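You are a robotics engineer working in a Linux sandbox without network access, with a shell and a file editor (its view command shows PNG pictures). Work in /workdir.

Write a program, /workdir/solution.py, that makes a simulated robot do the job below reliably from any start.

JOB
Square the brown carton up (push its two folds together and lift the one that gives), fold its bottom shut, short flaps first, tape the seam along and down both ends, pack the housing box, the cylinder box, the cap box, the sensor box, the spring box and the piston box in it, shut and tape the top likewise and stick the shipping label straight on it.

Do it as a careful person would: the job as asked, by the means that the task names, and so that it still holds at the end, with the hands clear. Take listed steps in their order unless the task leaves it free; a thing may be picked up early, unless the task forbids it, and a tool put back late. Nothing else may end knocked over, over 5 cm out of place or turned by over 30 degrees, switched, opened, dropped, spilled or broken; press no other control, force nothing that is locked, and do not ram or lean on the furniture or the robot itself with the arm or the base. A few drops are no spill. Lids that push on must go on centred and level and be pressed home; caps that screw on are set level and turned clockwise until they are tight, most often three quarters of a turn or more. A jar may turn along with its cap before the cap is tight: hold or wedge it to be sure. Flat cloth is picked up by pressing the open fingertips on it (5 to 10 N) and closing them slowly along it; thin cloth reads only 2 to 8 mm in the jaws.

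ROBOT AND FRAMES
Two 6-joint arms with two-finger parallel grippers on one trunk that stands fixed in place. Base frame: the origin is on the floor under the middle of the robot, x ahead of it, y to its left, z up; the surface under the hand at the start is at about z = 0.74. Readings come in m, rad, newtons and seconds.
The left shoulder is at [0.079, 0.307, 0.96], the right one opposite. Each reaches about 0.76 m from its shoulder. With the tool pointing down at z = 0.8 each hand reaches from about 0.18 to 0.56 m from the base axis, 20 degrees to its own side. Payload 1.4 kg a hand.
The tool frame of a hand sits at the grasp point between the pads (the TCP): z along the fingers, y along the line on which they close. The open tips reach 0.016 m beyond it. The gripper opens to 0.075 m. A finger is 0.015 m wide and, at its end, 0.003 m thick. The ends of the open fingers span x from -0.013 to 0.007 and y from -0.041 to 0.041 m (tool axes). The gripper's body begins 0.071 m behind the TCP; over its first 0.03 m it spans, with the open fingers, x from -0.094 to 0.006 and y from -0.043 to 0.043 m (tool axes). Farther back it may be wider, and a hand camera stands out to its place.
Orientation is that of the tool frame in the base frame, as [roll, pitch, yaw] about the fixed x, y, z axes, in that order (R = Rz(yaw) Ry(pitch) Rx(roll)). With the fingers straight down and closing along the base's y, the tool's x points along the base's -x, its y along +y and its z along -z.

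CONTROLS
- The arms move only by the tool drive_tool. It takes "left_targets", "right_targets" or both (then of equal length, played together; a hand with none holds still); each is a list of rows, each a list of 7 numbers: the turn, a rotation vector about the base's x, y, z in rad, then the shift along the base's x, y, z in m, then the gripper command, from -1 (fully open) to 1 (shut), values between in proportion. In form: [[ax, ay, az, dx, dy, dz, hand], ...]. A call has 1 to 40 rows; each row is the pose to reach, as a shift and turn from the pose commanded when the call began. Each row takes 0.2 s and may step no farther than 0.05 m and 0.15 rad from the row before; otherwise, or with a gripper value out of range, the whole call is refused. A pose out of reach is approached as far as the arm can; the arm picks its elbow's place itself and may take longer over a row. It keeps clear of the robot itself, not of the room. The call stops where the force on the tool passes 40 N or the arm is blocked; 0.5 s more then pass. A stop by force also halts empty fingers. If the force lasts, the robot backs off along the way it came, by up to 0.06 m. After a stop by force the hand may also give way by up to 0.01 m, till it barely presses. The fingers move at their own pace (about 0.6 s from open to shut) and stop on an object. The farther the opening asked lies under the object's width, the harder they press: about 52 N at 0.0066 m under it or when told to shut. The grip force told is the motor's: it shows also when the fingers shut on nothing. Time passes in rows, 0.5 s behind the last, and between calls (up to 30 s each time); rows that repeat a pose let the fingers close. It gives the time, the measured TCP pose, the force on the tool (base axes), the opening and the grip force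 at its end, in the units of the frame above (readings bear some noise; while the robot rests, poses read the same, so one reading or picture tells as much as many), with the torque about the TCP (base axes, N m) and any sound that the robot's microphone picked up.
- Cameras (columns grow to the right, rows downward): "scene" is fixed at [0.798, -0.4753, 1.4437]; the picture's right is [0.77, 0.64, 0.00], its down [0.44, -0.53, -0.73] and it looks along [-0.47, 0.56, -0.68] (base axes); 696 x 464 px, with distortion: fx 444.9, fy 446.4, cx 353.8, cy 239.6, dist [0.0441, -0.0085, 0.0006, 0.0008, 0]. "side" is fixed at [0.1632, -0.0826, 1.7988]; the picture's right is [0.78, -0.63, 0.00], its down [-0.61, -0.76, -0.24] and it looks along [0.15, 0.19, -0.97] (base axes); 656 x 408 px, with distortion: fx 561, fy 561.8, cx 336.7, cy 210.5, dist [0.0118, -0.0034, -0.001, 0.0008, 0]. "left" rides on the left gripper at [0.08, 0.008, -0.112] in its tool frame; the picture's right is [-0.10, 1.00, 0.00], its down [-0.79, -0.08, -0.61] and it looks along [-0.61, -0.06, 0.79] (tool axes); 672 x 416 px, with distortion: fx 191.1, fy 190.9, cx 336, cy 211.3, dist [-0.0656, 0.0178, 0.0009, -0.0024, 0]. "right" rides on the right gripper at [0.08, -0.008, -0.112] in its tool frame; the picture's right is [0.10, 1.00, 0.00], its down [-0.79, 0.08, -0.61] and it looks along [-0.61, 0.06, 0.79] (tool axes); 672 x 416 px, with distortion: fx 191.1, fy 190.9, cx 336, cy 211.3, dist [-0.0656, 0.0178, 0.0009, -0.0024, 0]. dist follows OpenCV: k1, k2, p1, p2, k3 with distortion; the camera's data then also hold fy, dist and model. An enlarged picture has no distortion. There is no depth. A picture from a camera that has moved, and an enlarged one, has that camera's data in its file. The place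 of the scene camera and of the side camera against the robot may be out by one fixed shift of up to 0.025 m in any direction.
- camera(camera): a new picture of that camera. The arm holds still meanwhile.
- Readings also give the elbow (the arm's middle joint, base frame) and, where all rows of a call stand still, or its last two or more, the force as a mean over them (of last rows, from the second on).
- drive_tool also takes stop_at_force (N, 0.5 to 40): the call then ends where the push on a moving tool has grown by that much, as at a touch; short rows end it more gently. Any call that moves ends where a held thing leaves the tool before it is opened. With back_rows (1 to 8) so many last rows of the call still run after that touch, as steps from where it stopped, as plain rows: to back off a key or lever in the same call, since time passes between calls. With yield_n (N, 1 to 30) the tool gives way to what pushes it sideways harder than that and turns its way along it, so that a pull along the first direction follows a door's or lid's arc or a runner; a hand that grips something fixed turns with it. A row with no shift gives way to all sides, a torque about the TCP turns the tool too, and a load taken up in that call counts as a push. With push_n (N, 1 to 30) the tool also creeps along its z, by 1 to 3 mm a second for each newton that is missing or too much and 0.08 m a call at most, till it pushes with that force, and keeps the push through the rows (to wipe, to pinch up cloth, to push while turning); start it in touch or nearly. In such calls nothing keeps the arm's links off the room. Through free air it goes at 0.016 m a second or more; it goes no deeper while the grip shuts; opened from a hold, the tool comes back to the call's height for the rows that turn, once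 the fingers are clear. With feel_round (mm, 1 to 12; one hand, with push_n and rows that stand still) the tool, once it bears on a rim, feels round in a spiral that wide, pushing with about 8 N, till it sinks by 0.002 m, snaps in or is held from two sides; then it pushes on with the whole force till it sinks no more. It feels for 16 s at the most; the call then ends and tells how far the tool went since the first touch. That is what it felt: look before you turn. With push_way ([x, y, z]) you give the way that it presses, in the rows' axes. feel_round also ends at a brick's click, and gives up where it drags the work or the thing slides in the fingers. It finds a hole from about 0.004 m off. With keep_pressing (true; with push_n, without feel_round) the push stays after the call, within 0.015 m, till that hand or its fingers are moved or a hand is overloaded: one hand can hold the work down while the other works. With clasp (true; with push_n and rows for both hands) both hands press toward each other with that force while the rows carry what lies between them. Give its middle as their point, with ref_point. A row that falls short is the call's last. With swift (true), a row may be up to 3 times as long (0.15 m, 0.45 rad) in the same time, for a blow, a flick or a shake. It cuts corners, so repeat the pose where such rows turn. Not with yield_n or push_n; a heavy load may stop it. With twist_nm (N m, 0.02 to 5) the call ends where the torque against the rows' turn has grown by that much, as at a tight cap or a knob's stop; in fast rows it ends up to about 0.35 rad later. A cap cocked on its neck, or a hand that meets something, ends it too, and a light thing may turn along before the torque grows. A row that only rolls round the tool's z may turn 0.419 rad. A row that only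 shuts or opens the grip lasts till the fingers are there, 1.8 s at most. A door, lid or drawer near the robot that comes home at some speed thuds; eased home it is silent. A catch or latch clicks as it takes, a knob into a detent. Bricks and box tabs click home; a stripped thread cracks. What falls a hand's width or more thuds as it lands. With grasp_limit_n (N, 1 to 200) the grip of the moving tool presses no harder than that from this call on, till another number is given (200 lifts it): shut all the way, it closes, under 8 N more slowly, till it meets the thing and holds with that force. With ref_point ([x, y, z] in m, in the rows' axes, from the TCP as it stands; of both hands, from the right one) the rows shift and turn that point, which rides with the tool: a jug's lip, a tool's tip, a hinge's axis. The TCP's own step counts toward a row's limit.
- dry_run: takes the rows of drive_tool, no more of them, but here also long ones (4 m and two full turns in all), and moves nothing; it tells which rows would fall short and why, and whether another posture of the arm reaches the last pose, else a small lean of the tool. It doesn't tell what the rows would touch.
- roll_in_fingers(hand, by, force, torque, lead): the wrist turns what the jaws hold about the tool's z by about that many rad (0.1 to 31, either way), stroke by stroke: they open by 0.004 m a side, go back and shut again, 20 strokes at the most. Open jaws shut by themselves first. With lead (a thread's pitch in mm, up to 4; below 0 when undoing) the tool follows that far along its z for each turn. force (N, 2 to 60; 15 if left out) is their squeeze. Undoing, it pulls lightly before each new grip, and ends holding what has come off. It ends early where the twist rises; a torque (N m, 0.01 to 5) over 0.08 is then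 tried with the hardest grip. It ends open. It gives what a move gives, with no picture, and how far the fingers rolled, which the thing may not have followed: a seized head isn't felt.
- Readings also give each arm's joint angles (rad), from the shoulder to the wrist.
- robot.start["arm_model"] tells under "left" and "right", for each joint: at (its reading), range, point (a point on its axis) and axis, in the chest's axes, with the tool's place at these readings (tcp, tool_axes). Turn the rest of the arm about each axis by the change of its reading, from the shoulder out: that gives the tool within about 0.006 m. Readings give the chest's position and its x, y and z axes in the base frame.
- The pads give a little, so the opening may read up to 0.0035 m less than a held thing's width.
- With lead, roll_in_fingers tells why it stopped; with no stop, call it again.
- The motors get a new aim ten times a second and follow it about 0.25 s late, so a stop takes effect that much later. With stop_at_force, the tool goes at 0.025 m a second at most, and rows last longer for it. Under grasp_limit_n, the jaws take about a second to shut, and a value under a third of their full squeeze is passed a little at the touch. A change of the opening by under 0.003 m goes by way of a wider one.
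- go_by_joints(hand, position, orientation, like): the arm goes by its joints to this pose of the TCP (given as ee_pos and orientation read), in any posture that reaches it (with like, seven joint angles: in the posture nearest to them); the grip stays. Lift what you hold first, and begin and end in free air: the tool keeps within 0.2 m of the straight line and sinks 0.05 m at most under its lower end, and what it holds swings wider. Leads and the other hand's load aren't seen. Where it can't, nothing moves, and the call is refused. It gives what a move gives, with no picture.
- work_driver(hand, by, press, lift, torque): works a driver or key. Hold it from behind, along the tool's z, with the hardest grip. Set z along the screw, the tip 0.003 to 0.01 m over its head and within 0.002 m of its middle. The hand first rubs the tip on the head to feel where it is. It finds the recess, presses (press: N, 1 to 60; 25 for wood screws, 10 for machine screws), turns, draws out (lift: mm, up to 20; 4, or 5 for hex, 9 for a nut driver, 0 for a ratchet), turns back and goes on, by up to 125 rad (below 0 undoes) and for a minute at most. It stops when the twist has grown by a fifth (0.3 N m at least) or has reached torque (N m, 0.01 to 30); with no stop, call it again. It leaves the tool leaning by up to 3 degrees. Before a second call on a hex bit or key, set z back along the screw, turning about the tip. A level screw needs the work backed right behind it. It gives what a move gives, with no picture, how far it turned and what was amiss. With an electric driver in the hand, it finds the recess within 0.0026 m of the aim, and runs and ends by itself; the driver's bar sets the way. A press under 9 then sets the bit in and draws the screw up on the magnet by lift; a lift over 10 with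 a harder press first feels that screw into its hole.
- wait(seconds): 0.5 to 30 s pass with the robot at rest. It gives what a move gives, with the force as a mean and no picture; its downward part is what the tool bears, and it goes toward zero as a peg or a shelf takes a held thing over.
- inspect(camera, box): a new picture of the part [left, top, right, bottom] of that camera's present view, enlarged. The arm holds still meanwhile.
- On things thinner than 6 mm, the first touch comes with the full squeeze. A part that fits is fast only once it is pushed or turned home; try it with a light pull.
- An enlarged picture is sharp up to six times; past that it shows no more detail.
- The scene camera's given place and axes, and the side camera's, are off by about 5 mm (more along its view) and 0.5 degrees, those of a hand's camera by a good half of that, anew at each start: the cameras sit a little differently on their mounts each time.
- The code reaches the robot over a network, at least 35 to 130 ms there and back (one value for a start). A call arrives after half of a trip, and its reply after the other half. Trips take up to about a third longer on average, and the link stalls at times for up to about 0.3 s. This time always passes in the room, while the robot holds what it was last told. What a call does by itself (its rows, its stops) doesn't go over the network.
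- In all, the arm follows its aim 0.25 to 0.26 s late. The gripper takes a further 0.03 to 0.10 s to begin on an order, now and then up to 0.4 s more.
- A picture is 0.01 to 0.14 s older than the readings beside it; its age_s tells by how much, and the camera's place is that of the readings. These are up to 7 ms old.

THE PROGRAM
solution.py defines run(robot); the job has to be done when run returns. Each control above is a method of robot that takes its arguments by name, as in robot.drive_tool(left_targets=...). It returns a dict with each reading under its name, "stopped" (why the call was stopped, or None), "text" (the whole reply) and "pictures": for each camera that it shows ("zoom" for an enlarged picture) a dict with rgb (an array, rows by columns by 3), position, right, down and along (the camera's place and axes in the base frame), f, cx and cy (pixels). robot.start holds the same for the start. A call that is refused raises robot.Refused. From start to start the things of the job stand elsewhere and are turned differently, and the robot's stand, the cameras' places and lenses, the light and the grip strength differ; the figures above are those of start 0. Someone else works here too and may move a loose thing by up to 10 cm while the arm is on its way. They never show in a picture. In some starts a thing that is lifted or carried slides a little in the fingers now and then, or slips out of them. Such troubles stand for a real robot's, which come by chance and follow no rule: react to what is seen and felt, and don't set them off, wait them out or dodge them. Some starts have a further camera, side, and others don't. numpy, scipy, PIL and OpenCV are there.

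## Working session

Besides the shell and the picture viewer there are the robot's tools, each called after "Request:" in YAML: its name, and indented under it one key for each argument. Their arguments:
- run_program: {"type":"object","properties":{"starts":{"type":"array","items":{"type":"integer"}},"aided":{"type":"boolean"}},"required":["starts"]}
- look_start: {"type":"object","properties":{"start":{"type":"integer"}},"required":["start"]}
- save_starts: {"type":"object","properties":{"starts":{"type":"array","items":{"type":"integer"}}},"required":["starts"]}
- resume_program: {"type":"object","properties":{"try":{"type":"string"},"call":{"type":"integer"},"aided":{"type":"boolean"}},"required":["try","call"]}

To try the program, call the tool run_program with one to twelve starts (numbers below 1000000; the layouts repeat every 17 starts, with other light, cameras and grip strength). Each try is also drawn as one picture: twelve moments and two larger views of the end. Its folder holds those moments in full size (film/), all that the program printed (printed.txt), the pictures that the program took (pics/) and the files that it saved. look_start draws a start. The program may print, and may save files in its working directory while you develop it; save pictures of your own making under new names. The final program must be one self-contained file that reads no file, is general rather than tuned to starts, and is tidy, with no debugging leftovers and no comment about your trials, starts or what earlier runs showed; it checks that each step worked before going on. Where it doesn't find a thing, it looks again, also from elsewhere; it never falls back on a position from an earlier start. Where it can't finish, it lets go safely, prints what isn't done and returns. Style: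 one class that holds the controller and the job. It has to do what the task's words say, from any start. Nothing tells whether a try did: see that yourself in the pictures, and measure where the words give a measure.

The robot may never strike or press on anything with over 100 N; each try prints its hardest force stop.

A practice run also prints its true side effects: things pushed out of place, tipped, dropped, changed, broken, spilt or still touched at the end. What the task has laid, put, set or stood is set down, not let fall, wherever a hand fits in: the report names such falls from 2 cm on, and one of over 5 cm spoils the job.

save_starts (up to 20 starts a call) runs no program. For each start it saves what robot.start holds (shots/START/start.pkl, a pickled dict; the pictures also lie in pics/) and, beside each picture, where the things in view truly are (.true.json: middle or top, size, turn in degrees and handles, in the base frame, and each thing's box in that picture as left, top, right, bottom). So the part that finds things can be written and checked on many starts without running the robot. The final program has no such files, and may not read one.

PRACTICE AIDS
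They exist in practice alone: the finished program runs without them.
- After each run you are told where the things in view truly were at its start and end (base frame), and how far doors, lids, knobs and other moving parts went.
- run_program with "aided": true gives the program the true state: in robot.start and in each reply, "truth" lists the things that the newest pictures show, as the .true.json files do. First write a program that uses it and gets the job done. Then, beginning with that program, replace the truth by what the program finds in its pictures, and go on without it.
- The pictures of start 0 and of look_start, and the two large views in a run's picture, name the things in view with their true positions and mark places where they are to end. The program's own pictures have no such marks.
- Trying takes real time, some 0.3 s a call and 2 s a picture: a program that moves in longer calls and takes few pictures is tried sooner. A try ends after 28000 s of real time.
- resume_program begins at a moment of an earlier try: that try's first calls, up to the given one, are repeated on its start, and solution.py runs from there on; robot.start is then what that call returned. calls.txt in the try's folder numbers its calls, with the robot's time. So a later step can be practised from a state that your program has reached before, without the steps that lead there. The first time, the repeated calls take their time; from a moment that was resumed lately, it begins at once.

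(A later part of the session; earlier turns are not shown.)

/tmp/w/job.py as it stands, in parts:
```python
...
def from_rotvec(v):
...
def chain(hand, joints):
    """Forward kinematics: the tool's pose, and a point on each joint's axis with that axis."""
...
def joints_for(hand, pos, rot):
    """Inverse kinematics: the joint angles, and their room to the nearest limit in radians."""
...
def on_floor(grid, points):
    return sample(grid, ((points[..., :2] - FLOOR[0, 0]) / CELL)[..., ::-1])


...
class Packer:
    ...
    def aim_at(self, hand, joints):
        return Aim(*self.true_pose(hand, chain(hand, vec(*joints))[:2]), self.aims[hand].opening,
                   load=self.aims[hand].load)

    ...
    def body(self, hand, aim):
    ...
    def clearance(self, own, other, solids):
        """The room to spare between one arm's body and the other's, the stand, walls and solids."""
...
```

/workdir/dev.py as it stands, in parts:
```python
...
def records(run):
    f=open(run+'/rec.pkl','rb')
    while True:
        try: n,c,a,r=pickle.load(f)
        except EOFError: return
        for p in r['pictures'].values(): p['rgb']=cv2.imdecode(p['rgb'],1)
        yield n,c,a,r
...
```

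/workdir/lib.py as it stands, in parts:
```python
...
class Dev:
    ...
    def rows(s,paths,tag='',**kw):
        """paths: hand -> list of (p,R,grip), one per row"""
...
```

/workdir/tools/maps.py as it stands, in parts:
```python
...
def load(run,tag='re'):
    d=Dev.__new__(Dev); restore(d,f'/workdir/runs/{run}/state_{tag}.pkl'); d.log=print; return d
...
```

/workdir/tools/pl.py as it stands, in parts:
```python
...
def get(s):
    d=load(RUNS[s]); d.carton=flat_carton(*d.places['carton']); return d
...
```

View /workdir/runs/096_start7/film.png

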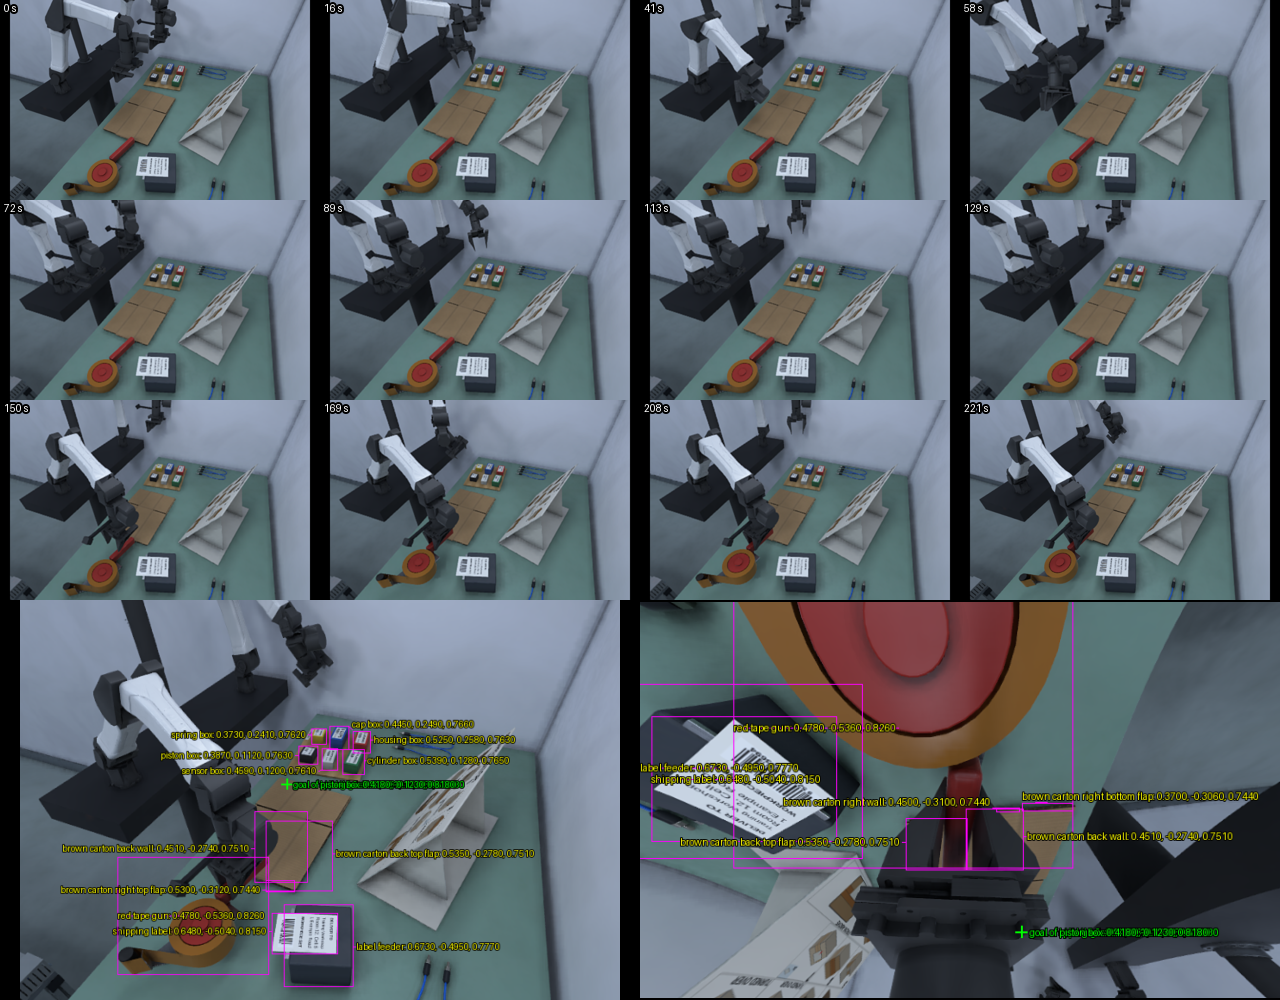

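```bash
cd /tmp/w && cat > /tmp/a1.py <<'E'
import sys; sys.path.insert(0,'/workdir/tools')
from pl import *
d=get('096_start7','survey')
last=None
for n,c,a,r in records('/workdir/runs/096_start7'):
    if n in(40,41,70,71,73): print(n,r['text'][-400:] if n==73 else '', len(a.get('left_targets',[])), r['left_joint angles'])
    if n in (42,43): print(n,c,len(a.get('left_targets',[])))
    if n==71: last=r
    if n==73: rows=np.array(a['left_targets'])
for y in np.arange(.3,.7,.02): print(f'{y:.2f}',f3([on_floor(d.room,np.array([[x,y]]))[0] for x in (.1,.2,.3,.4,.5)]))
for post in OVER_SIDE+[PARKED]:
    a=d.aim_at('left',post); b=d.body('left',a); print(post,f3([d.clearance(b,None,STAND)]), 'max y',(np.vstack([b.hand,b.links])@[0,1,0,1]).max().round(3))
p0,R0=chain('left',vec(*OVER_SIDE[2]))[:2]
for row in rows[:14]:
    j=joints_for('left',p0+row[3:6],from_rotvec(row[:3])@R0)[0]; b=d.body('left',d.aim_at('left',j)); print(f3(j,2),f3([d.clearance(b,None,STAND)]),(np.vstack([b.hand,b.links])@[0,1,0,1]).max().round(3))
E
python3 /tmp/a1.py; cat /workdir/tools/pl.py
```

```text
import sys; sys.path.insert(0,'/workdir/tools')
from maps import *
from multiprocessing import Pool
def get(s):
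    d=load(RUNS[s]); d.carton=flat_carton(*d.places['carton']); return d
def spy(r,o):
    def f(*a): o[:]=a; return r.steps(*a)
    return Recipe(f,r.choices)
def P(d,rs,site,**k):
    os_=[[] for r in rs]; t=time.time(); m,s,pl,co=d.plan([spy(r,o) for r,o in zip(rs,os_)],site,**k); parts=planes(d.obstacles(k.get('without',('carton',)))); w=[]
    for i,st in enumerate(pl):
        lab=[f'{i}.{j}{h[0]}{x}' for j,q in enumerate(st) for h in aims_of(q) for x in 'jc']; w+=zip(d.margins(at_site(s,st),parts),lab)
    if k.get('roaming'): w+=zip(d.footing(rim_balls(k['roaming']),parts,s),('things','room','edge'))
    return s,f"{m*1e3:.0f} c{np.linalg.norm(co):.1f} {min(w)[1]} ({s[0]:.2f},{s[1]:.2f},{s[2]:.0f}) "+'|'.join(' '.join(f'{x*(1e3 if c[2]<1 and c[0]>-1 else 1):.0f}' for x,c in zip(o,r.choices)) for o,r in zip(os_,rs))+f' {time.time()-t:.0f}s'
def allof(f):
    S=[int(a) for a in sys.argv[1:]] or [s for s in sorted(RUNS) if s!=2]
    for s,o in zip(S,Pool(2).imap(f,S)): print(s,o,flush=True)
def detail(d,r,site,lim=.006,without=('carton',)):
    st=at_site(site,d.plan([r],site,without).steps[0]); sol=planes(d.obstacles(without)); B={}
    for i,s in enumerate(st):
        B.update({h:d.body(h,a) for h,a in aims_of(s).items()})
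        for h,a in aims_of(s).items():
            b=B[h]; o=B.get(OTHER[h]); real=np.vstack([b.hand,b.links]); n=len(b.told)-2
            if min(b.room*.1,d.clearance(b,o,sol))>lim: continue
            G={'j':b.room*.1,'sol':gap(real,sol),'room':(on_floor(d.room,real)-1.55*real[:,3]).min()}
            for nm,S in(('beam',STAND),('pole',planes([POLE]))):
                for k,X_ in dict(f=b.hand[:n-7],w=b.hand[n-7:n-4],c=b.hand[n-4:n],load=b.hand[n:-2],m=b.hand[-2:],tf=b.told[:-9],tw=b.told[-9:-6],tc=b.told[-6:-2],l=b.links[-3:]).items():
                    if len(X_): G[nm+'-'+k]=gap(X_,S)-(.028 if k in('tf','tw','tc','l','m') else .012)
            if o: G.update(real=apart(real,np.vstack([o.hand,o.links]))-.01,told=apart(*(np.vstack([q.told,q.hand[-2:]]) for q in(b,o)))-.013,ll=apart(b.links,o.links)-.05,lt=apart(b.links,o.told)-.05,tl=apart(b.told,o.links)-.05)
            print(i,h[0],' '.join(f'{k}:{v*1e3:.0f}' for k,v in G.items() if v<lim))Traceback (most recent call last):
  File "/tmp/a1.py", line 3, in <module>
    d=get('096_start7','survey')
TypeError: get() takes 1 positional argument but 2 were given
```

```bash
cd /tmp/w && sed -n 1,30p /workdir/tools/maps.py | cut -c1-260; sed -i "s/d=get('096_start7','survey')/d=load('096_start7')/" /tmp/a1.py; python3 /tmp/a1.py
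```

```text
import sys; sys.path.insert(0,'/workdir')
from dev import *
def load(run,tag='re'):
    d=Dev.__new__(Dev); restore(d,f'/workdir/runs/{run}/state_{tag}.pkl'); d.log=print; return d
RUNS={**{s:f'048_start{s}' for s in(0,1,3,4,5,6,7,9,12,13,14,16)},2:'047_start2',10:'047_start10',15:'047_start15',8:'047_start161'}
K=3
def px(p): return tuple(np.round([(.75-p[1])*100*K,(.85-p[0])*100*K]).astype(int).tolist())
def draw(d):
    g=np.stack(np.meshgrid(.85-np.arange(95*K)/100/K,.75-np.arange(155*K)/100/K,indexing='ij'),-1)
    im=np.zeros(g.shape[:2]+(3,),np.uint8); im[on_floor(d.room,g)>.005]=90; im[on_floor(d.table,g)>.005]=(120,190,120)
    for n,p in d.places.items(): poly(im,THINGS[n].model(*p),(0,0,200) if n!='carton' else (0,100,160))
    poly(im,[BEAM],(255,255,255))
    for h in HANDS: cv2.circle(im,px(SHOULDER[h]),int(47*K),(255,0,0))
    return im
def poly(im,parts,col):
    for part in parts: cv2.polylines(im,[cv2.convexHull(np.array([px(q) for q in part.shape.starts@part.rot.T+part.pos]))],True,col)
def sheet(ims,cols=4,out='/workdir/v/a.png'):
    ims=list(ims)+[0*ims[0]]*(-len(ims)%cols); cv2.imwrite(out,np.vstack([np.hstack(ims[i:i+cols]) for i in range(0,len(ims),cols)]))
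if __name__=='__main__':
    ims=[]
    for s in sorted(RUNS):
        try: im=draw(load(RUNS[s]))
        except Exception as e: print(s,repr(e)); continue
        cv2.putText(im,str(s),(5,20),0,.7,(255,255,255),2); ims.append(im)
    sheet(ims)Traceback (most recent call last):
  File "/tmp/a1.py", line 3, in <module>
    d=load('096_start7')
  File "/workdir/tools/maps.py", line 4, in load
    d=Dev.__new__(Dev); restore(d,f'/workdir/runs/{run}/state_{tag}.pkl'); d.log=print; return d
                        ~~~~~~~^^^^^^^^^^^^^^^^^^^^^^^^^^^^^^^^^^^^^^^^^^
  File "/workdir/dev.py", line 9, in restore
    s.lost_at=ZERO; s.unsure=set(); s.done={'survey'}; s.outcomes=(); s.fetched=None; s.__dict__.update(pickle.load(open(res,'rb'))); s.__dict__.setdefault('gun_place',s.places.get('gun'))
                                                                                                                    ~~~~^^^^^^^^^^
FileNotFoundError: [Errno 2] No such file or directory: '/workdir/runs/096_start7/state_re.pkl'
```

```bash
cd /tmp/w && sed -i "s/load('096_start7')/load('096_start7','survey')/" /tmp/a1.py; python3 /tmp/a1.py
```

```text
40  40 [0.091, -0.201, 0.0, 2.482, 0.531, 2.285, -0.93]
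41  1 [0.099, -0.202, 0.0, 2.501, 0.501, 2.3, -1.002]
42 camera 0
43 drive_tool 28
70  40 [0.202, -0.103, 0.0, 2.48, 0.473, 2.251, -0.717]
71  5 [0.098, -0.195, 0.0, 2.499, 0.501, 2.297, -0.993]
73 449, -0.3699, 1.1553]
left joints allow a turn about the tool's z of: [1.222, -3.142]
chest position: [0.0002, -0.0, 0.9599]
chest axes: [[1.0, 0.0, -0.0001], [0.0, 1.0, 0.0001], [0.0001, -0.0001, 1.0]]
stops so far: 1, the hardest at 40 N
stopped in row 10 (left hand): the force on the tool passed its limit at 40 N (the readings are from after the stop); the commanded pose is now the measured one 34 [0.03, -0.241, 0.0, 2.471, 0.579, 2.154, -0.84]
0.30 [0.180 0.180 0.152 0.150 0.150]
0.32 [0.160 0.160 0.132 0.130 0.130]
0.34 [0.140 0.140 0.112 0.110 0.110]
0.36 [0.120 0.120 0.092 0.090 0.090]
0.38 [0.100 0.100 0.072 0.070 0.070]
0.40 [0.080 0.080 0.052 0.050 0.050]
0.42 [0.060 0.060 0.032 0.030 0.030]
0.44 [0.040 0.040 0.014 0.010 0.010]
0.46 [0.020 0.020 0.010 -0.020 -0.020]
0.48 [-0.010 -0.010 -0.010 -0.040 -0.040]
0.50 [-0.030 -0.030 -0.030 -0.060 -0.060]
0.52 [-0.050 -0.050 -0.050 -0.080 -0.080]
0.54 [-0.070 -0.070 -0.070 -0.100 -0.100]
0.56 [-0.090 -0.090 -0.090 -0.120 -0.120]
0.58 [-0.110 -0.110 -0.110 -0.140 -0.140]
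0.60 [-0.130 -0.130 -0.130 -0.160 -0.160]
0.62 [-0.150 -0.150 -0.150 -0.180 -0.180]
0.64 [-0.170 -0.170 -0.170 -0.196 -0.200]
0.66 [-0.190 -0.190 -0.190 -0.212 -0.220]
0.68 [-0.210 -0.210 -0.210 -0.230 -0.240]
(-0.25, 0.0, 1.75, 1.35, 1.57, 0.1) [0.003] max y 0.44
(-0.2, -0.1, 1.9, 1.3, 1.7, 1.7) [0.016] max y 0.427
(0.1, -0.2, 2.5, 0.5, 2.3, -1.0) [0.003] max y 0.445
[-0.25 -0.1   1.9   1.34  1.57 -0.25] [0.018] max y 0.424
[0.08 -0.22 2.53 0.51 2.28 -0.98] [0.007] 0.448
[0.06 -0.24 2.55 0.52 2.27 -0.97] [0.013] 0.452
[0.05 -0.27 2.57 0.53 2.26 -0.95] [0.018] 0.456
[0.03 -0.29 2.60 0.53 2.25 -0.94] [0.019] 0.459
[0.02 -0.26 2.56 0.56 2.23 -0.91] [0.021] 0.457
[0.02 -0.25 2.54 0.58 2.20 -0.88] [0.021] 0.455
[0.01 -0.24 2.51 0.60 2.17 -0.85] [0.021] 0.453
[0.01 -0.23 2.49 0.62 2.15 -0.82] [0.020] 0.451
[0.01 -0.21 2.46 0.64 2.12 -0.79] [0.020] 0.448
[0.00 -0.20 2.44 0.66 2.09 -0.76] [0.020] 0.446
[-0.00 -0.19 2.41 0.69 2.07 -0.73] [0.021] 0.443
[-0.01 -0.18 2.39 0.71 2.04 -0.70] [0.022] 0.44
[-0.01 -0.16 2.36 0.73 2.01 -0.67] [0.024] 0.437
[-0.02 -0.15 2.34 0.75 1.99 -0.64] [0.025] 0.434
```

```bash
cd /tmp/w && cat > /tmp/a2.py <<'E'
import sys; sys.path.insert(0,'/workdir/tools')
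from pl import *
import glob
seen={}
for f in sorted(glob.glob('/workdir/runs/*/state_survey.pkl')):
    run=f.split('/')[-2]; s=int(run.split('start')[1])
    try: st=pickle.load(open(f,'rb'))
    except Exception as e: continue
    if 'room' not in st: continue
    ys=np.arange(0,.8,.005)
    o=[]
    for sg in (1,-1):
        for x in (.38,.5):
            v=on_floor(st['room'],np.c_[np.full(len(ys),x),sg*ys]); o.append(ys[np.argmax(v<0)] if (v<0).any() else .8)
    seen[s]=o
for s in sorted(seen,key=lambda s:(s%17,s)):
    if min(seen[s])<.6: print(s%17,s,f3(seen[s],2))
E
python3 /tmp/a2.py; grep -n "def hand_balls" -A22 /workdir/src/*.py | cut -d- -f3-
```

```text
0 17 [0.57 0.59 0.62 0.62]
0 51 [0.57 0.61 0.62 0.62]
1 35 [0.52 0.50 0.68 0.72]
1 52 [0.52 0.50 0.71 0.73]
1 69 [0.52 0.50 0.68 0.73]
1 103 [0.51 0.49 0.68 0.73]
3 37 [0.60 0.59 0.60 0.62]
3 54 [0.60 0.59 0.60 0.62]
3 71 [0.60 0.59 0.60 0.63]
3 88 [0.60 0.59 0.60 0.62]
4 38 [0.50 0.50 0.66 0.72]
4 55 [0.50 0.51 0.72 0.72]
4 106 [0.50 0.50 0.66 0.71]
5 5 [0.55 0.55 0.68 0.65]
5 22 [0.55 0.55 0.68 0.65]
5 73 [0.55 0.55 0.68 0.65]
5 107 [0.55 0.55 0.68 0.65]
6 40 [0.44 0.44 0.78 0.78]
6 57 [0.44 0.44 0.78 0.78]
6 108 [0.44 0.44 0.77 0.78]
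7 7 [0.45 0.45 0.76 0.68]
7 41 [0.45 0.45 0.77 0.72]
7 109 [0.45 0.45 0.76 0.68]
7 126 [0.45 0.45 0.77 0.67]
8 59 [0.51 0.51 0.71 0.70]
9 9 [0.55 0.55 0.68 0.68]
9 94 [0.55 0.55 0.68 0.68]
9 111 [0.55 0.55 0.68 0.68]
10 78 [0.64 0.65 0.58 0.58]
10 95 [0.64 0.63 0.58 0.57]
12 80 [0.64 0.65 0.54 0.56]
12 97 [0.65 0.66 0.54 0.57]
14 65 [0.55 0.55 0.67 0.67]
14 82 [0.55 0.55 0.67 0.67]
14 99 [0.56 0.55 0.67 0.67]
14 116 [0.56 0.55 0.67 0.67]
15 117 [0.46 0.46 0.78 0.78]
16 101 [0.62 0.59 0.63 0.62]
/workdir/src/b_arm.py:71:def hand_balls(opening):
    """The hand as balls (x, y, z, radius) in the tool frame; the last four are its camera."""
    balls = []
    for side in (1, -1):
        for x, z, r in ((0.003, 0.012, 0.004), (-0.005, 0.012, 0.004), (0.002, 0.001, 0.006),
                        (-0.013, 0.002, 0.006), (0, -0.013, 0.008), (-0.024, -0.011, 0.008),
                        (-0.003, -0.031, 0.011), (-0.022, -0.03, 0.011), (-0.04, -0.028, 0.01),
                        (-0.005, -0.056, 0.014), (-0.03, -0.055, 0.014), (-0.055, -0.05, 0.014),
                        (-0.079, -0.058, 0.014)):
            balls.append((x, side * (opening / 2 + r - 0.002), z, r))
        balls += [(x, side * 0.026, -0.084, 0.018) for x in (-0.01, -0.033, -0.056, -0.079)]
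    balls += [(-0.01, 0, -0.084, 0.018), (-0.079, 0, -0.088, 0.018)]
    balls += [(-0.044, 0, z, 0.034) for z in (-0.11, -0.138, -0.166)]
    balls += [(0.005, 0, -0.122, 0.01), (0.03, 0, -0.122, 0.01), (0.055, 0, -0.122, 0.01), (0.086, 0, -0.12, 0.019)]
    return np.array(balls)


def placed(balls, pos, rot):
    return np.column_stack([balls[:, :3] @ rot.T + pos, balls[:, 3]])


def link_balls(arm):
    """Upper arm, forearm and wrist as balls in the base frame; the last two are a motor that juts out."""
```

```bash
cd /workdir && cat src/e_moves.py
```

```text
# ---------------------------------------------------------------- recipes
# In the frame of the carton's site x runs along the carton to the right and y away from the robot.

def leaning(along, away, x):
    """A tool that points down, then by one angle along x and by another away from the robot."""
    return turn(X, away) @ frame(sin(along) * X - cos(along) * Z, x=x)


def watching(height, yaw, hands):
    """Each hand turns its camera to the end of the carton on its own side."""
    def steps(*choice):
        aims = {}
        for hand, (around, above, distance, roll) in zip(hands, np.reshape(choice, (-1, 4))):
            back = SIDE[hand] * cos(above) * heading(around) + sin(above) * Z
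            rot = frame(-back, x=Z) @ turn(Z, -SIDE[hand] * roll) @ turn(Y, 10)
            aims[hand] = touching(height * Z + distance * back, rot, WIDE, at=EYE)
        return [Step(**aims)]

    return Recipe(steps, [choice for hand in hands for choice in (
        (-120, np.clip(-90 - 20 * SIDE[hand] - yaw, -55, 55), 120), (25, 42, 55), (0.3, 0.38, 0.48), (-20, 70, 120))])


def carrying(take, give, shift, friction=0.0):
    """Takes hold as one recipe says, goes to another site and lets go as another says, backwards."""
    def steps(*choice):
        first, last = take.steps(*choice), give.steps(*choice)
        way = first[-1:]
        for share in np.linspace(0, 1, 4 + int(abs(shift[2]) / 15))[1:]:
            aims = {hand: blend(aim, getattr(last[-1], hand), share) for hand, aim in aims_of(first[-1]).items()}
            for hand, aim in aims_of(*at_site(share * shift, [Step(**aims)])).items():
                aims[hand] = aim._replace(force=aim.force + friction * unit(aim.pos - getattr(way[-1], hand).pos))
            way.append(Step(**aims, pace=0.01, hold=2 * int(share)))
        return first + way[1:] + at_site(shift, [later._replace(**aims_of(step), grips=None)
                                                 for step, later in zip(last[::-1], last[-1:] + last[::-1])])

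    return Recipe(steps, take.choices)


def pressing():
    """Both hands press on the flat carton, so that it slides along with them."""
    def steps(*choice):
        def both(height, force, **how):
            return Step(*(touching(vec(x, y, TABLE + height), leaning(along, away, heading(yaw)), 0, -force * Z)
                          for x, y, along, away, yaw in (choice[:5], choice[5:])), **how)

        return [both(0.1, 0), both(0.025, 0), both(0.008, 4, pace=0.005, hold=1)]

    return Recipe(steps, [(-0.08, -0.05, 0.02), (-0.04, 0, 0.04), (-15, 15, 35), (-10, 10, 40), (-150, -90, -30),
                          (0.13, 0.19, 0.23), (-0.04, 0, 0.04), (-35, -15, 15), (-10, 10, 40), (-150, -90, -30)])


def squaring():
    """The shut fingertips push the folds together, level with the creases; the right one lifts its fold over."""
    def steps(aside, spare, *leans):
        def tip(side, x, z, force):
            return touching(vec(x, aside, TABLE + z), leaning(-32 * side, leans[side > 0], -Y - 0.22 * side * X), 0,
                            force, CORNER)

        def left(back=0.0, up=0.0, force=ZERO):
            return tip(-1, -END - back, 0.0025 + up, force)

        def right(angle, radius=0.15, push=0):
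            return tip(1, 0.111 + radius * cos(angle), 0.007 + radius * sin(angle), -push * X)

        beside = right(0, 0.152 + spare)
        return [Step(left(spare, 0.1), shifted(beside, 0.1 * Z)), Step(left(spare, 0.02), shifted(beside, 0.02 * Z)),
                Step(left(spare, -0.003, -5 * Z), shifted(beside, -0.008 * Z, force=-5 * Z), 0.004, 1),
                Step(left(spare, 0.002), beside, 0.004), Step(left(0.002), right(0, 0.155), 0.004, exact=True),
                Step(left(-0.005), right(0, 0.146), 0.004),
                *(Step(left(0, 0, push * X - min(push, 5) * Z), right(angle, 0.15 - angle / 25000, push), 0.008)
                  for angle, push in ((0, 16), (12, 16), (25, 13), (45, 6), (60, 4), (80, 3), (105, 2))),
                Step(left(0.01, 0.05), right(108, 0.145)), Step(left(0.12, 0.2)),
                *(Step(None, right(angle, radius), 0.008, hold) for angle, radius, hold in
                  ((125, 0.143, 0), (148, 0.143, 8), (138, 0.153, 0), (120, 0.158, 0), (100, 0.164, 0),
                   (75, 0.172, 0), (65, 0.21, 0)))]

    return Recipe(steps, [(-0.025, -0.005, 0.02), (0.005, 0.011, 0.012), (2, 7, 35), (2, 7, 35)])


def clasping(point):
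    """The shut fingertips press on both ends of the carton, level with this point between them."""
    def steps(*leans):
        def both(spare, up=0.0, **how):
            return Step(*(touching(point + side * (END + 0.002 + spare) * X + up * Z,
                                   leaning(-side * along, away, -Y - 0.42 * side * X), 0,
                                   ZERO if spare else -7 * side * X, CORNER)
                          for side, (along, away) in ((-1, leans[:2]), (1, leans[2:]))), **how)

        return [both(0.04, 0.11), both(0.025), both(0.003, pace=0.01, exact=True), both(0, pace=0.005, hold=1)]

    return Recipe(steps, [(28, 36, 45), (0, 25, 55)] * 2)


def rolling(depth, height, near, above, middle=0.0):
    """Clasps the ends off centre and lifts, so that the carton tips a quarter turn away from the robot.

    `depth` and `height` are the carton's half sizes; the clasp is `near` and `above` from its middle.
    """
    start, apex, end = (clasping(vec(0, middle + y, TABLE + z)) for y, z in (
        (-near, height + above), (above, np.hypot(depth + near, height + above) + 0.012), (above, depth + near)))

    def steps(*leans):
        high, beside, _, down = end.steps(*leans)
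        return [*start.steps(*leans), apex.steps(*leans)[-1]._replace(hold=4), down._replace(hold=3),
                beside._replace(pace=0.01),
                Step(*(shifted(aim, vec(0.01 * side, 0, -0.05)) for side, aim in zip((-1, 1), high)))]

    return Recipe(steps, start.choices)


OFF_MIDDLE = (RIM - FACE) / 2
ROLL_DOWN = rolling(FLANK, RIM - OFF_MIDDLE, 0.055, 0.05)
ROLL_OVER = rolling(RIM - OFF_MIDDLE, FLANK, 0.009, 0.006, middle=-OFF_MIDDLE)


def pinching(corner):
    """Both hands pinch the upright short flaps of the tube."""
    def steps(*leans):
        def both(height, opening, **how):
            return Step(*(Aim(vec(side * (END - CARD / 2), 0, TABLE + RIM + SHORT_HINGE + FLAP + height),
                              turn(Z, corner - 90) @ leaning(0, lean, -Y), opening)
                          for side, lean in zip((-1, 1), leans)), **how)

        return [both(0.035, 0.04), both(-0.013, 0.04, pace=0.015), both(-0.013, 0, hold=4, grips=CARD),
                both(-0.009, 0)]

    return Recipe(steps, [(0, 15, 45), (0, 15, 45)])


TUCKING_SITE = vec(0.39, 0, -75)


def tucking(centre, deepest):
    """The open fingertips bend both short flaps inward, far past level, because they spring back."""
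    def on_flap(side, lean, angle, force, up):
        inward, radius = -side * X, np.interp(angle, (30, 110, 150), (0.062, 0.04, 0.05))
        normal = sin(angle) * Z - cos(angle) * inward
        point = (vec(side * (END - CARD / 2), 0, centre + SHORT_HINGE + up)
                 + radius * (sin(angle) * inward + cos(angle) * Z) + CARD / 2 * normal)
        rot = leaning(-side * np.interp(angle, (110, 150, 175), (35, 22, 4)), lean, -inward)
        return touching(point, rot, 0.05, -force * normal, CORNER)

    def steps(*leans):
        def both(angle, force=0, up=0.0, **how):
            return Step(*(on_flap(side, lean, angle, force, up) for side, lean in zip((-1, 1), leans)), **how)

        angles = np.linspace(10, deepest, 9)
        return [both(-25, up=0.04), both(-20), *(both(angle, 4, pace=0.008) for angle in angles),
                both(deepest, 4, hold=7), *(both(angle, pace=0.015) for angle in angles[-2:2:-2]), both(40, up=0.05)]

    return Recipe(steps, [(-5, 3, 9), (-5, 3, 9)])


def on_far_flap(centre, x, along, angle=0, opening=0, up=0.0, force=ZERO, torque=ZERO):
    """The left hand at the rim of the far long flap, which is folded by this angle."""
    hinge, rot = vec(x, FLANK - CARD / 2, centre + LONG_HINGE), leaning(along, angle, -X)
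    pos = hinge + turn(X, angle) @ ((0.06 + up) * Z)
    return Aim(pos, rot, opening, force, rot.T @ (hinge - pos), torque)


def towing(centre, bent=0):
    """The left hand pinches the far flap, which stands bent by this angle."""
    def steps(x, along):
        pinch = partial(on_far_flap, centre, x, along, bent)
        return [Step(pinch(0.04, 0.05)), Step(pinch(0.04), pace=0.015), Step(pinch(), hold=4, grips=CARD)]

    return Recipe(steps, [(-0.08, -0.02, 0.04), (-20, 10, 50)])


TUBE_WEIGHT = 1.5
HOIST_CHOICES = [(-0.04, -0.01, 0.01), (-20, 15, 50), (18, 28, 40)]


def hoisting(corner=88):
    """A finger lifts the upper near flap of the lying tube till it lines up with the hand, which then pinches it."""
    def steps(x, along, first):
        def at(tilt, opening=0, above=0.0, back=0.0, by=ZERO):
            rim = vec(WIDTH * cos(corner), 0.015 - back - 2 * RIM, 1.5 * CARD + WIDTH * sin(corner) + above)
            return Aim(vec(x, RIM, TABLE) + turn(X, -tilt) @ rim + by, leaning(along, 90 - max(tilt, first), -X),
                       opening, TUBE_WEIGHT * by.any() * Z)

        astride = at(0, 0.05, 0.002, -0.002)
        return [Step(shifted(astride, turn(X, -first) @ (-0.06 * Y))), Step(astride, pace=0.012, exact=True),
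                Step(at(first / 2, 0.034, 0.01), pace=0.008), Step(at(first, 0.014, 0.004), pace=0.008),
                Step(at(first), hold=4, grips=CARD), Step(at(first + 6, by=0.01 * Z), pace=0.008),
                Step(at(62, by=vec(0, -0.125, 0.022)), pace=0.008, grips=CARD)]

    return Recipe(steps, HOIST_CHOICES)


def dangling():
    """The left hand holds the upright tube by its far flap, just clear of the table."""
    def steps(x, along, _):
        *way, pinch = towing(TABLE + RIM).steps(x, along)
        return [*way, pinch, Step(shifted(pinch.left, 0.022 * Z, force=TUBE_WEIGHT * Z), pace=0.005, hold=2)]

    return Recipe(steps, HOIST_CHOICES)


HOLD_CHOICES = [(-0.085, -0.07, -0.055), (25, 38, 55)]


def holding_down(centre, x, along, force, angle=90, tilt=0, opening=0.05):
    """The left hand's open fingertips on the far flap, and on both long flaps once they are shut."""
    normal = sin(angle) * Z + cos(angle) * Y
    point = (vec(x + 0.008, FLANK - CARD / 2, centre + LONG_HINGE + 0.003 * (1 - tilt / 62))
             + np.interp(angle, (65, 90), (0.055, 0.05)) * (cos(angle) * Z - sin(angle) * Y) + CARD * normal)
    aim = touching(point, leaning(along, tilt, -X), opening, -force * normal, CORNER + opening / 2 * Y)
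    return aim._replace(at=CORNER) if force > 12 else aim


NEAR_CHOICES = [(-0.02, -0.005, 0.04), (-45, -25, 0), (20, 30, 50), (-130, -90, -30)]


def on_near_flap(centre, x, along, away, yaw, angle, force=0, up=0.0):
    """The right hand's shut fingertips on the outside of the near long flap."""
    normal = sin(angle) * Z - cos(angle) * Y
    point = (vec(x, CARD / 2 - FLANK, centre + LONG_HINGE + up) + 0.007 * normal
             + np.interp(angle, (40, 90), (0.062, 0.052)) * (sin(angle) * Y + cos(angle) * Z))
    return touching(point, leaning(along, away, heading(yaw)), 0, -force * normal)


def folding_near(near, backing):
    """Steps in which the right hand folds the near flap; `backing` gives the left hand's aim against a level push."""
    return [Step(backing(force * cos(angle)), near(angle, force), 0.01, short=0.015 * (angle == 90))
            for angle, force in ((0, 2), (20, 9), (45, 8.5), (70, 9), (90, 10))]


def shutting_bottom(bent=0):
    """The left hand folds the far flap part of the way and backs the tube, while the right one folds the near flap."""
    def steps(x, along, right_x, *right):
        def far(angle, backing=0.0):
            return on_far_flap(TABLE + RIM, x, along, angle, force=vec(0, -0.8 * backing, -6),
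                               torque=vec(0.3 + angle / 400, 0, 0.8 * backing * (x - right_x)))

        near, down = partial(on_near_flap, TABLE + RIM, right_x, *right), partial(holding_down, TABLE + RIM, x, along)
        above, *pinch = towing(TABLE + RIM, bent).steps(x, along)
        return [above._replace(right=near(-25, 0, 0.03)), *pinch, Step(far(15), near(-20)), Step(far(26)),
                *folding_near(near, partial(far, 26)), Step(far(45), near(90, 12), 0.01), Step(far(62), pace=0.01),
                *(Step(down(13, *how), pace=0.01)
                  for how in ((62, 55, 0.015), (64, 40, 0.03), (68, 20, 0.045), (75,), (90,))),
                Step(down(18), pace=0.01, hold=2, short=0.003), Step(right=near(90), pace=0.01),
                Step(right=near(0, 0, 0.04))]

    return Recipe(steps, HOLD_CHOICES + NEAR_CHOICES)


def pressing_shut(centre, along, near):
    """Steps that fold the near flap while the left hand presses on the far one, and leave that hand on both."""
    down = partial(holding_down, centre, -0.072, along)
    back = down(19, 90, -14, 0.012)
    return [Step(back, pace=0.01, hold=1),
            *folding_near(near, lambda push: back._replace(force=back.force - 0.4 * push * Y)),
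            Step(down(10, 90, -14), near(90, 12), 0.008), Step(down(18), pace=0.01, hold=2, short=0.003),
            Step(right=near(90), pace=0.01), Step(right=near(0, 0, 0.04))]


def shutting_top(bent=0):
    """Shuts the far flap and then the near one over the packed carton's short flaps, which spring up.

    The sloping edge of the right hand's fingers lies level on the rims of both till the left hand has bent the far
    flap over them, and then presses that flap down by its rim.
    """
    def steps(along, hold_along, low_away, high_away, rim_x, rim_yaw, *right):
        def far(angle):
            return pinch(angle, force=-3 * Z, torque=(0.3 + angle / 400) * X)

        def edge(share, x, y, yaw, height, force=0):
            rot = turn(Z, yaw) @ leaning(-37, np.interp(height, (0.06, 0.1), (low_away, high_away)), -X)
            return touching(vec(x, y, TABLE + FACE + SHORT_HINGE + height), rot, 0, -force * Z,
                            TIP - 0.008 * X - share * vec(0.086, 0, 0.061))

        def on_rim(angle, force=0, up=0.0):
            return edge(0.75, rim_x, FLAP * (1 - sin(angle)), rim_yaw, 0.006 + FLAP * cos(angle) + up, force)

        near, pinch = partial(on_near_flap, TABLE + FACE, *right), partial(on_far_flap, TABLE + FACE, -0.096, along)
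        bridge = partial(edge, 0.5, -0.002, 0.05 * sin(low_away) - 0.027, 0)
        down, *finish = pressing_shut(TABLE + FACE, hold_along, near)
        return [Step(pinch(bent, 0.04, 0.045), bridge(0.1)), Step(pinch(bent, 0.04), bridge(0.04), 0.015),
                Step(right=bridge(-0.007, 7), pace=0.006, hold=1, short=0.016), Step(pinch(bent), hold=4, grips=CARD),
                Step(far(15)), Step(far(40), hold=1, grips=CARD), Step(right=bridge(0.1), pace=0.012),
                Step(far(50), on_rim(50, up=0.04)), Step(right=on_rim(50), pace=0.01),
                Step(pinch(50), on_rim(50, 7), 0.006), Step(pinch(50, 0.024), hold=2),
                Step(pinch(50, 0.024, 0.04), pace=0.01), Step(shifted(down.left, 0.09 * Z)),
                *(Step(right=on_rim(angle, 10), pace=0.008) for angle in (60, 75, 90)), Step(shifted(down.left, ZERO)),
                down, Step(right=on_rim(90, up=0.1), pace=0.015), Step(right=near(-25, 0, 0.045)),
                Step(right=near(-20)), *finish]

    return Recipe(steps, [(64, 70, 76), (15, 28, 45), (-5, 3, 13), (0, 10, 28), (0.035, 0.065, 0.09), (-60, -40, -20)]
                  + NEAR_CHOICES)


def shutting_again(centre, bent):
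    """Presses down long flaps that have sprung back, the far one to this angle."""
    def steps(along, *right):
        far = partial(holding_down, centre, -0.072, along, tilt=-14, opening=0.012)
        near = partial(on_near_flap, centre, *right)
        return [Step(shifted(far(0, 15), 0.02 * Z), near(-25, 0, 0.03)), Step(far(0, bent - 15), near(-20), 0.015),
                *(Step(far(force, angle), near(0, 2), 0.008) for force, angle in np.linspace((3, bent), (12, 90), 4)),
                *pressing_shut(centre, along, near)]

    return Recipe(steps, [(15, 30, 55)] + NEAR_CHOICES)


# A grasp is the pose of the tool in the frame of what it holds.
GUN_GRASP = vec(-0.045, -0.0175, -0.003), leaning(30, 0, X)
GUN_LOAD = Load("gun", np.array([
    *((x, -0.0175, 0, 0.016) for x in (-0.135, -0.11, -0.085)), (0.12, -0.038, 0, 0.028),
    *((*vec(0.035, 0.0095, 0) + 0.028 * heading(angle), 0.028) for angle in range(0, 360, 60))]), 4.3, 0.01 * X)


def holding(load, grasp, point, rot, at=ZERO, force=ZERO):
    """The aim that gives a held thing this turn and brings its point `at` to the given point."""
    pos, back = -grasp[1].T @ grasp[0], grasp[1].T
    return touching(point, rot @ grasp[1], 0, force, pos + back @ at,
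                    load=load._replace(balls=placed(load.balls, pos, back), centre=pos + back @ load.centre))


def taking(hand, held, width, opening):
    """Steps that take up a thing of this width; `held` is the aim that holds it where it lies."""
    empty = held._replace(load=NO_LOAD._replace(squeeze=held.load.squeeze), opening=opening)
    return [Step(**{hand: aim}, **how) for aim, how in (
        (shifted(empty, 0.07 * Z), {}), (empty, {"pace": 0.012, "hold": 1}),
        (empty._replace(opening=0), {"hold": 6, "grips": width}), (shifted(held, 0.006 * Z), {"pace": 0.005}),
        (shifted(held, 0.07 * Z), {"pace": 0.015, "grips": width}))]


def taking_gun(grasp=GUN_GRASP):
    return Recipe(partial(taking, "right", holding(GUN_LOAD, grasp, *resting_gun("gun")), 0.022),
                  [(0.044, 0.058, 0.06)])


def handle_grasps(stance):
    """Ways to hold the handle of a gun that rests in this stance."""
    return [(vec(x, -0.0175, 0), resting_gun(stance)[1].T @ leaning(along, 0, way * X))
            for x, along, way in ((-0.05, 20, 1), (-0.05, 0, 1), (-0.065, -20, 1), (-0.08, 30, -1), (-0.095, 8, -1))]


def fetching_gun(stance, grasp):
    """Takes up a gun that has fallen; it lines up with the leaning fingers as it rises."""
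    def steps(lean):
        pos, rot = resting_gun(stance)
        held = holding(GUN_LOAD, grasp, pos + rot @ grasp[0], turn(X, lean) @ rot, grasp[0])
        above, beside, shut, *lift = taking("right", held, np.abs(rot[1]) @ (0, 0.022, 0.031), 0.06)
        return [above, beside, shut._replace(grips=None), *lift]

    return Recipe(steps, [(-28, 0, 28)])


def tipping_gun(stance, grasp):
    """Sets the gun down past its balance, so that it comes to rest in the next stance, unless it is in its own."""
    def steps(tipped, *place):
        held = holding(GUN_LOAD, grasp, *resting_gun(stance, tipped))
        free = held._replace(opening=0.065, load=NO_LOAD)
        clear = shifted(free, -0.05 * free.rot[:, 2])
        return at_site(place, [Step(right=shifted(held, 0.07 * Z)), Step(right=held, pace=0.006, hold=1),
                               Step(right=free, hold=4), Step(right=clear, pace=0.005),
                               Step(right=shifted(clear, 0.07 * Z))])

    tipped = {"gun": 0, "gun on hub": 76}.get(stance, 52)
    return Recipe(steps, [(tipped - 6, tipped, tipped + 6), (-0.04, 0, 0.04), (-0.03, 0, 0.1), (-30, 0, 30)])


TAPING_SITE = vec(0.45, -0.05, -37)


def taping(centre, grasp=GUN_GRASP):
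    """Rolls tape up the right end, along the seam and down the left end, and cuts it off.

    The left hand holds the flaps till the tape does, and then backs the carton from beside the seam.
    """
    def steps(hold_x, hold_along, skew, back_x, back_y, back_along, back_away, back_yaw):
        def roll(x, z, tilt, along=0, up=0, **how):
            rot = turn(Z, skew * np.interp(tilt, (62, 88), (1, 0))) @ turn(Y, tilt) @ turn(X, 90)
            aim = holding(GUN_LOAD, grasp, vec(x, 0.003, centre + FACE + z), rot, ROLLER, vec(along, 0, up))
            return Step(right=aim, **{"pace": 0.006, **how})

        def back(y, along=0):
            return touching(vec(back_x, y, centre + FACE + 0.002), leaning(back_along, back_away, heading(back_yaw)),
                            0, vec(along, 0, -15))

        hold, out, radius = holding_down(centre, hold_x, hold_along, 18), END + ROLLER_RADIUS, ROLLER_RADIUS
        beside, behind = back(0.058), back(back_y)
        return [roll(out + 0.03, 0.03, 80, left=shifted(hold, 0.04 * Z)), Step(hold, pace=0.01),
                roll(out + 0.018, -0.052, 88, pace=0.02, exact=True),
                roll(out, -0.052, 88, -7, hold=2, left=hold._replace(force=hold.force + 2.5 * X)),
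                roll(out, -0.017, 88, -6.5, 0.5, exact=True),
                roll(out, -0.008, 88, -1.2, 0.5, left=hold), roll(out - 0.003, 0.017, 88, -1, 0.5),
                roll(END - 0.007, radius + 0.01, 88, -0.5, hold=1), roll(END - 0.012, radius, 88, -0.5, -7),
                roll(0.035, radius, 78, -0.5, -10, exact=True),
                Step(shifted(hold, ZERO), pace=0.01), Step(shifted(hold, vec(-0.02, 0.02, 0.04), opening=0)),
                Step(shifted(beside, 0.03 * Z)), Step(beside, pace=0.01),
                roll(-0.04, radius, 60, -0.5, -10), roll(0.025 - END, radius, 47, -0.5, -10),
                *(Step(aim, pace=0.015) for aim in (shifted(beside, 0.015 * Z), shifted(behind, 0.015 * Z), behind)),
                roll(0.004 - END, radius, 44, 0, -3.5), roll(-out - 0.003, 0.004, 43, 0, -0.5),
                roll(-out - 0.005, -0.015, 42), roll(-out, -0.012, 41, 3, -0.5, exact=True),
                roll(-out, -0.012, 40, 8, -0.5, left=back(back_y, -3), exact=True),
                roll(-out, -0.055, 40, 8, -0.5), roll(-out, -0.054, 62, 4, -1),
                roll(-out - 0.025, -0.05, 62, left=behind), roll(-out - 0.025, 0.05, 62, pace=0.015),
                Step(shifted(behind, 0.04 * Z), pace=0.015)]

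    return Recipe(steps, HOLD_CHOICES + [(-6, 0, 6), (-0.05, -0.01, 0.03), (0, 0.008, 0.022), (-10, 15, 45),
                                         (-56, -44, -20), (120, 180, 240)])


# Where each box goes in the carton: its middle, what it stands on, the grasp's place along it and the tool's lean.
Slot = namedtuple("Slot", "x y above grasp along")
SLOTS = {"housing": Slot(0.055, 0.03, 0, -0.037, 8), "cylinder": Slot(0.055, -0.03, 0, -0.037, 8),
         "cap": Slot(-0.036, -0.03, 0, 0.035, 0), "sensor": Slot(-0.032, 0.03, 0, 0.031, 0),
         "spring": Slot(0.004, -0.03, 0.036, 0.005, 4), "piston": Slot(0.004, 0.03, 0.03, 0.005, 4)}
CARTON_FLOOR = TABLE + 0.008
PACKING_SITE = vec(0.41, 0.0, -40)


def box_load(name):
    length, width, height = BOXES[name][1]
    return Load(name, np.array([(x * (length / 2 - 0.012), y * (width / 2 - 0.012), 0.014, 0.014)
                                for x in (-1, 0, 1) for y in (-1, 1)]), 0.8, height / 2 * Z, BOX_SQUEEZE)


def box_grasp(name, lean=0, pitch=0):
    slot = SLOTS[name]
    return touching(vec(slot.grasp, 0, BOXES[name][1][2] - 0.014), leaning(slot.along + pitch, lean, -X))[:2]


def taking_box(name):
    """Takes up a box, in the frame of its place."""
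    def steps(*leans):
        held, width = holding(box_load(name), box_grasp(name, *leans), BOARD_TOP * Z, np.eye(3)), BOXES[name][1][1]
        return taking("left", held, width, width + 0.02)

    return Recipe(steps, [(-25, 0, 25), (-10, 0, 10)])


def laying(stance):
    """Leans a box that stands on its end or edge over till it tips, and lets go."""
    wide, thick, tall = FALLEN[stance][1]
    balls = [(x * (wide / 2 - 0.012), 0, z, 0.014) for x in (-1, 0, 1) for z in (0.016, tall - 0.014)]
    load = Load("", np.array(balls), 0, ZERO, BOX_SQUEEZE)

    def steps(along, away):
        def at(angle):
            grasp = touching((tall - 0.018) * Z, leaning(along, away, -X))[:2]
            return holding(load, grasp, vec(0, -thick / 2, BOARD_TOP), turn(X, angle), -thick / 2 * Y)

        free = at(56)._replace(opening=thick + 0.012, load=NO_LOAD)
        return [*taking("left", at(0), thick, thick + 0.024)[:3], *(Step(at(angle), pace=0.008) for angle in (28, 56)),
                Step(free, hold=3), Step(shifted(free, -0.04 * free.rot[:, 2]), pace=0.005),
                Step(shifted(free, 0.06 * Z - 0.04 * free.rot[:, 2]))]

    return Recipe(steps, [(-30, 0, 30), (-45, -22, 0)])


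def stowing(name, slid=ZERO):
    """Lowers a box between the upright flaps and sets it down in its slot; the fingers may have `slid` on it."""
    slot, width = SLOTS[name], BOXES[name][1][1]
    grasp, opening = (box_grasp(name)[0] + slid, box_grasp(name)[1]), width + 0.006

    def steps(tilt):
        def at(x, y, z, along=0, force=0):
            rot, point = turn(X, 8 * y / 0.03) @ turn(Y, -along), vec(x, y, z)
            return holding(box_load(name), grasp, point, rot, slot.grasp * X, -force * Z)

        x, foot, back = slot.x + slot.grasp, CARTON_FLOOR + slot.above + 0.003, 0.014 * (slot.x < 0)
        way = [at(x, 0, TABLE + FACE + RIM + 0.018 + (0.044 + slot.grasp) * sin(tilt), tilt),
               at(x, 0.3 * slot.y, CARTON_FLOOR + 0.09, 0.3 * tilt), at(x - back, slot.y, CARTON_FLOOR + 0.05),
               at(x - back, slot.y, foot + 0.022), at(x, slot.y, foot + 0.018)]
        down = at(x, slot.y, foot, force=1.5)
        return [*(Step(aim, pace=0.012) for aim in way), Step(down, pace=0.006, hold=1, grips=width, short=0.018),
                Step(shifted(down, 0.001 * Z, opening=opening, load=NO_LOAD), hold=3),
                *(Step(aim._replace(opening=opening, load=NO_LOAD), pace=0.015) for aim in way[::-1])]

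    return Recipe(steps, [(0, 15, 35)])


LABEL_SPOT = vec(0, -0.036, 0)
CARTON_TOP = TABLE + 2 * FACE

# Ways to hold the label: the side on which the hand's camera is, the hand's skew in the plane of its pads,
# and by how much the label is turned against the carton.
Pinch = namedtuple("Pinch", "side skew turned")
PINCHES = [Pinch(-1, 0, ZERO), Pinch(-1, 12, ZERO), Pinch(1, -50, vec(0, 0, 180))]


def label_load(pinch):
    balls = np.array([(x, 0, z, 0.02) for x in (-0.025, 0.025) for z in (0.05, 0.1)])
    return Load("label", placed(balls, ZERO, turn(Y, -pinch.side * pinch.skew)), 0, ZERO)


def on_label(middle, pinch, back=0.0, up=0.0, opening=0, load=NO_LOAD):
    """The right hand at the free end of a label that lies with its middle at this point."""
    rot = turn(Y, 35) @ turn(Z, pinch.skew) @ frame(X, x=pinch.side * Y)
    return touching(middle + vec(-0.043 - back, 0, up), rot, opening, load=load)


def taking_label(pinch):
    """Pinches the end that sticks out of the feeder and peels the label off."""
    at = partial(on_label, (TABLE + FEEDER_HEIGHT) * Z, pinch)
    return Recipe(lambda: [
        Step(right=at(0.05, 0.06, 0.035)), Step(right=at(0.025, 0.01, 0.035), pace=0.015),
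        Step(right=at(0, -0.001, 0.035), pace=0.005, exact=True), Step(right=at(0, 0.002), hold=4),
        Step(right=at(0.01, 0.02), pace=0.005), Step(right=at(0.04, 0.11, load=label_load(pinch)), pace=0.01)], [])


def labelling(pinch):
    """Lays the label on a long flap, its hanging end first, and draws the fingers out from under it."""
    at = partial(on_label, LABEL_SPOT + CARTON_TOP * Z, pinch)
    return Recipe(lambda: at_site(pinch.turned, [
        Step(right=at(-0.03, 0.11, load=label_load(pinch))), Step(right=at(-0.03, 0.085), pace=0.01, exact=True),
        *(Step(right=at(0.1 * cos(angle) - 0.1, 0.1 * sin(angle)), pace=0.005) for angle in (45, 30, 18, 6)),
        Step(right=at(0, 0.008, 0.012), hold=3), Step(right=at(0.028, 0.007, 0.012), pace=0.003),
        Step(right=at(0.04, 0.06, 0.012))]), [])


def dabbing():
    """The fingertips press the label down spot by spot, in the frame of its place."""
    def steps(along):
        def at(x, opening, up, force=0):
            return touching(vec(x, 0, CARTON_TOP + up), leaning(along, 0, -X), opening, -force * Z)

        return [Step(right=at(-0.045, 0.054, 0.06)), *(
            step for opening, way in ((0.054, 1), (0.018, -1)) for x in np.linspace(-0.046, 0.046, 6)[::way]
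            for step in (Step(right=at(x, opening, 0.008)), Step(right=at(x, opening, 0, 8), pace=0.008, hold=2),
                         Step(right=at(x, opening, 0.008), pace=0.012, hold=1))), Step(right=at(-0.045, 0.018, 0.06))]

    return Recipe(steps, [(-25, 0, 25)])
```

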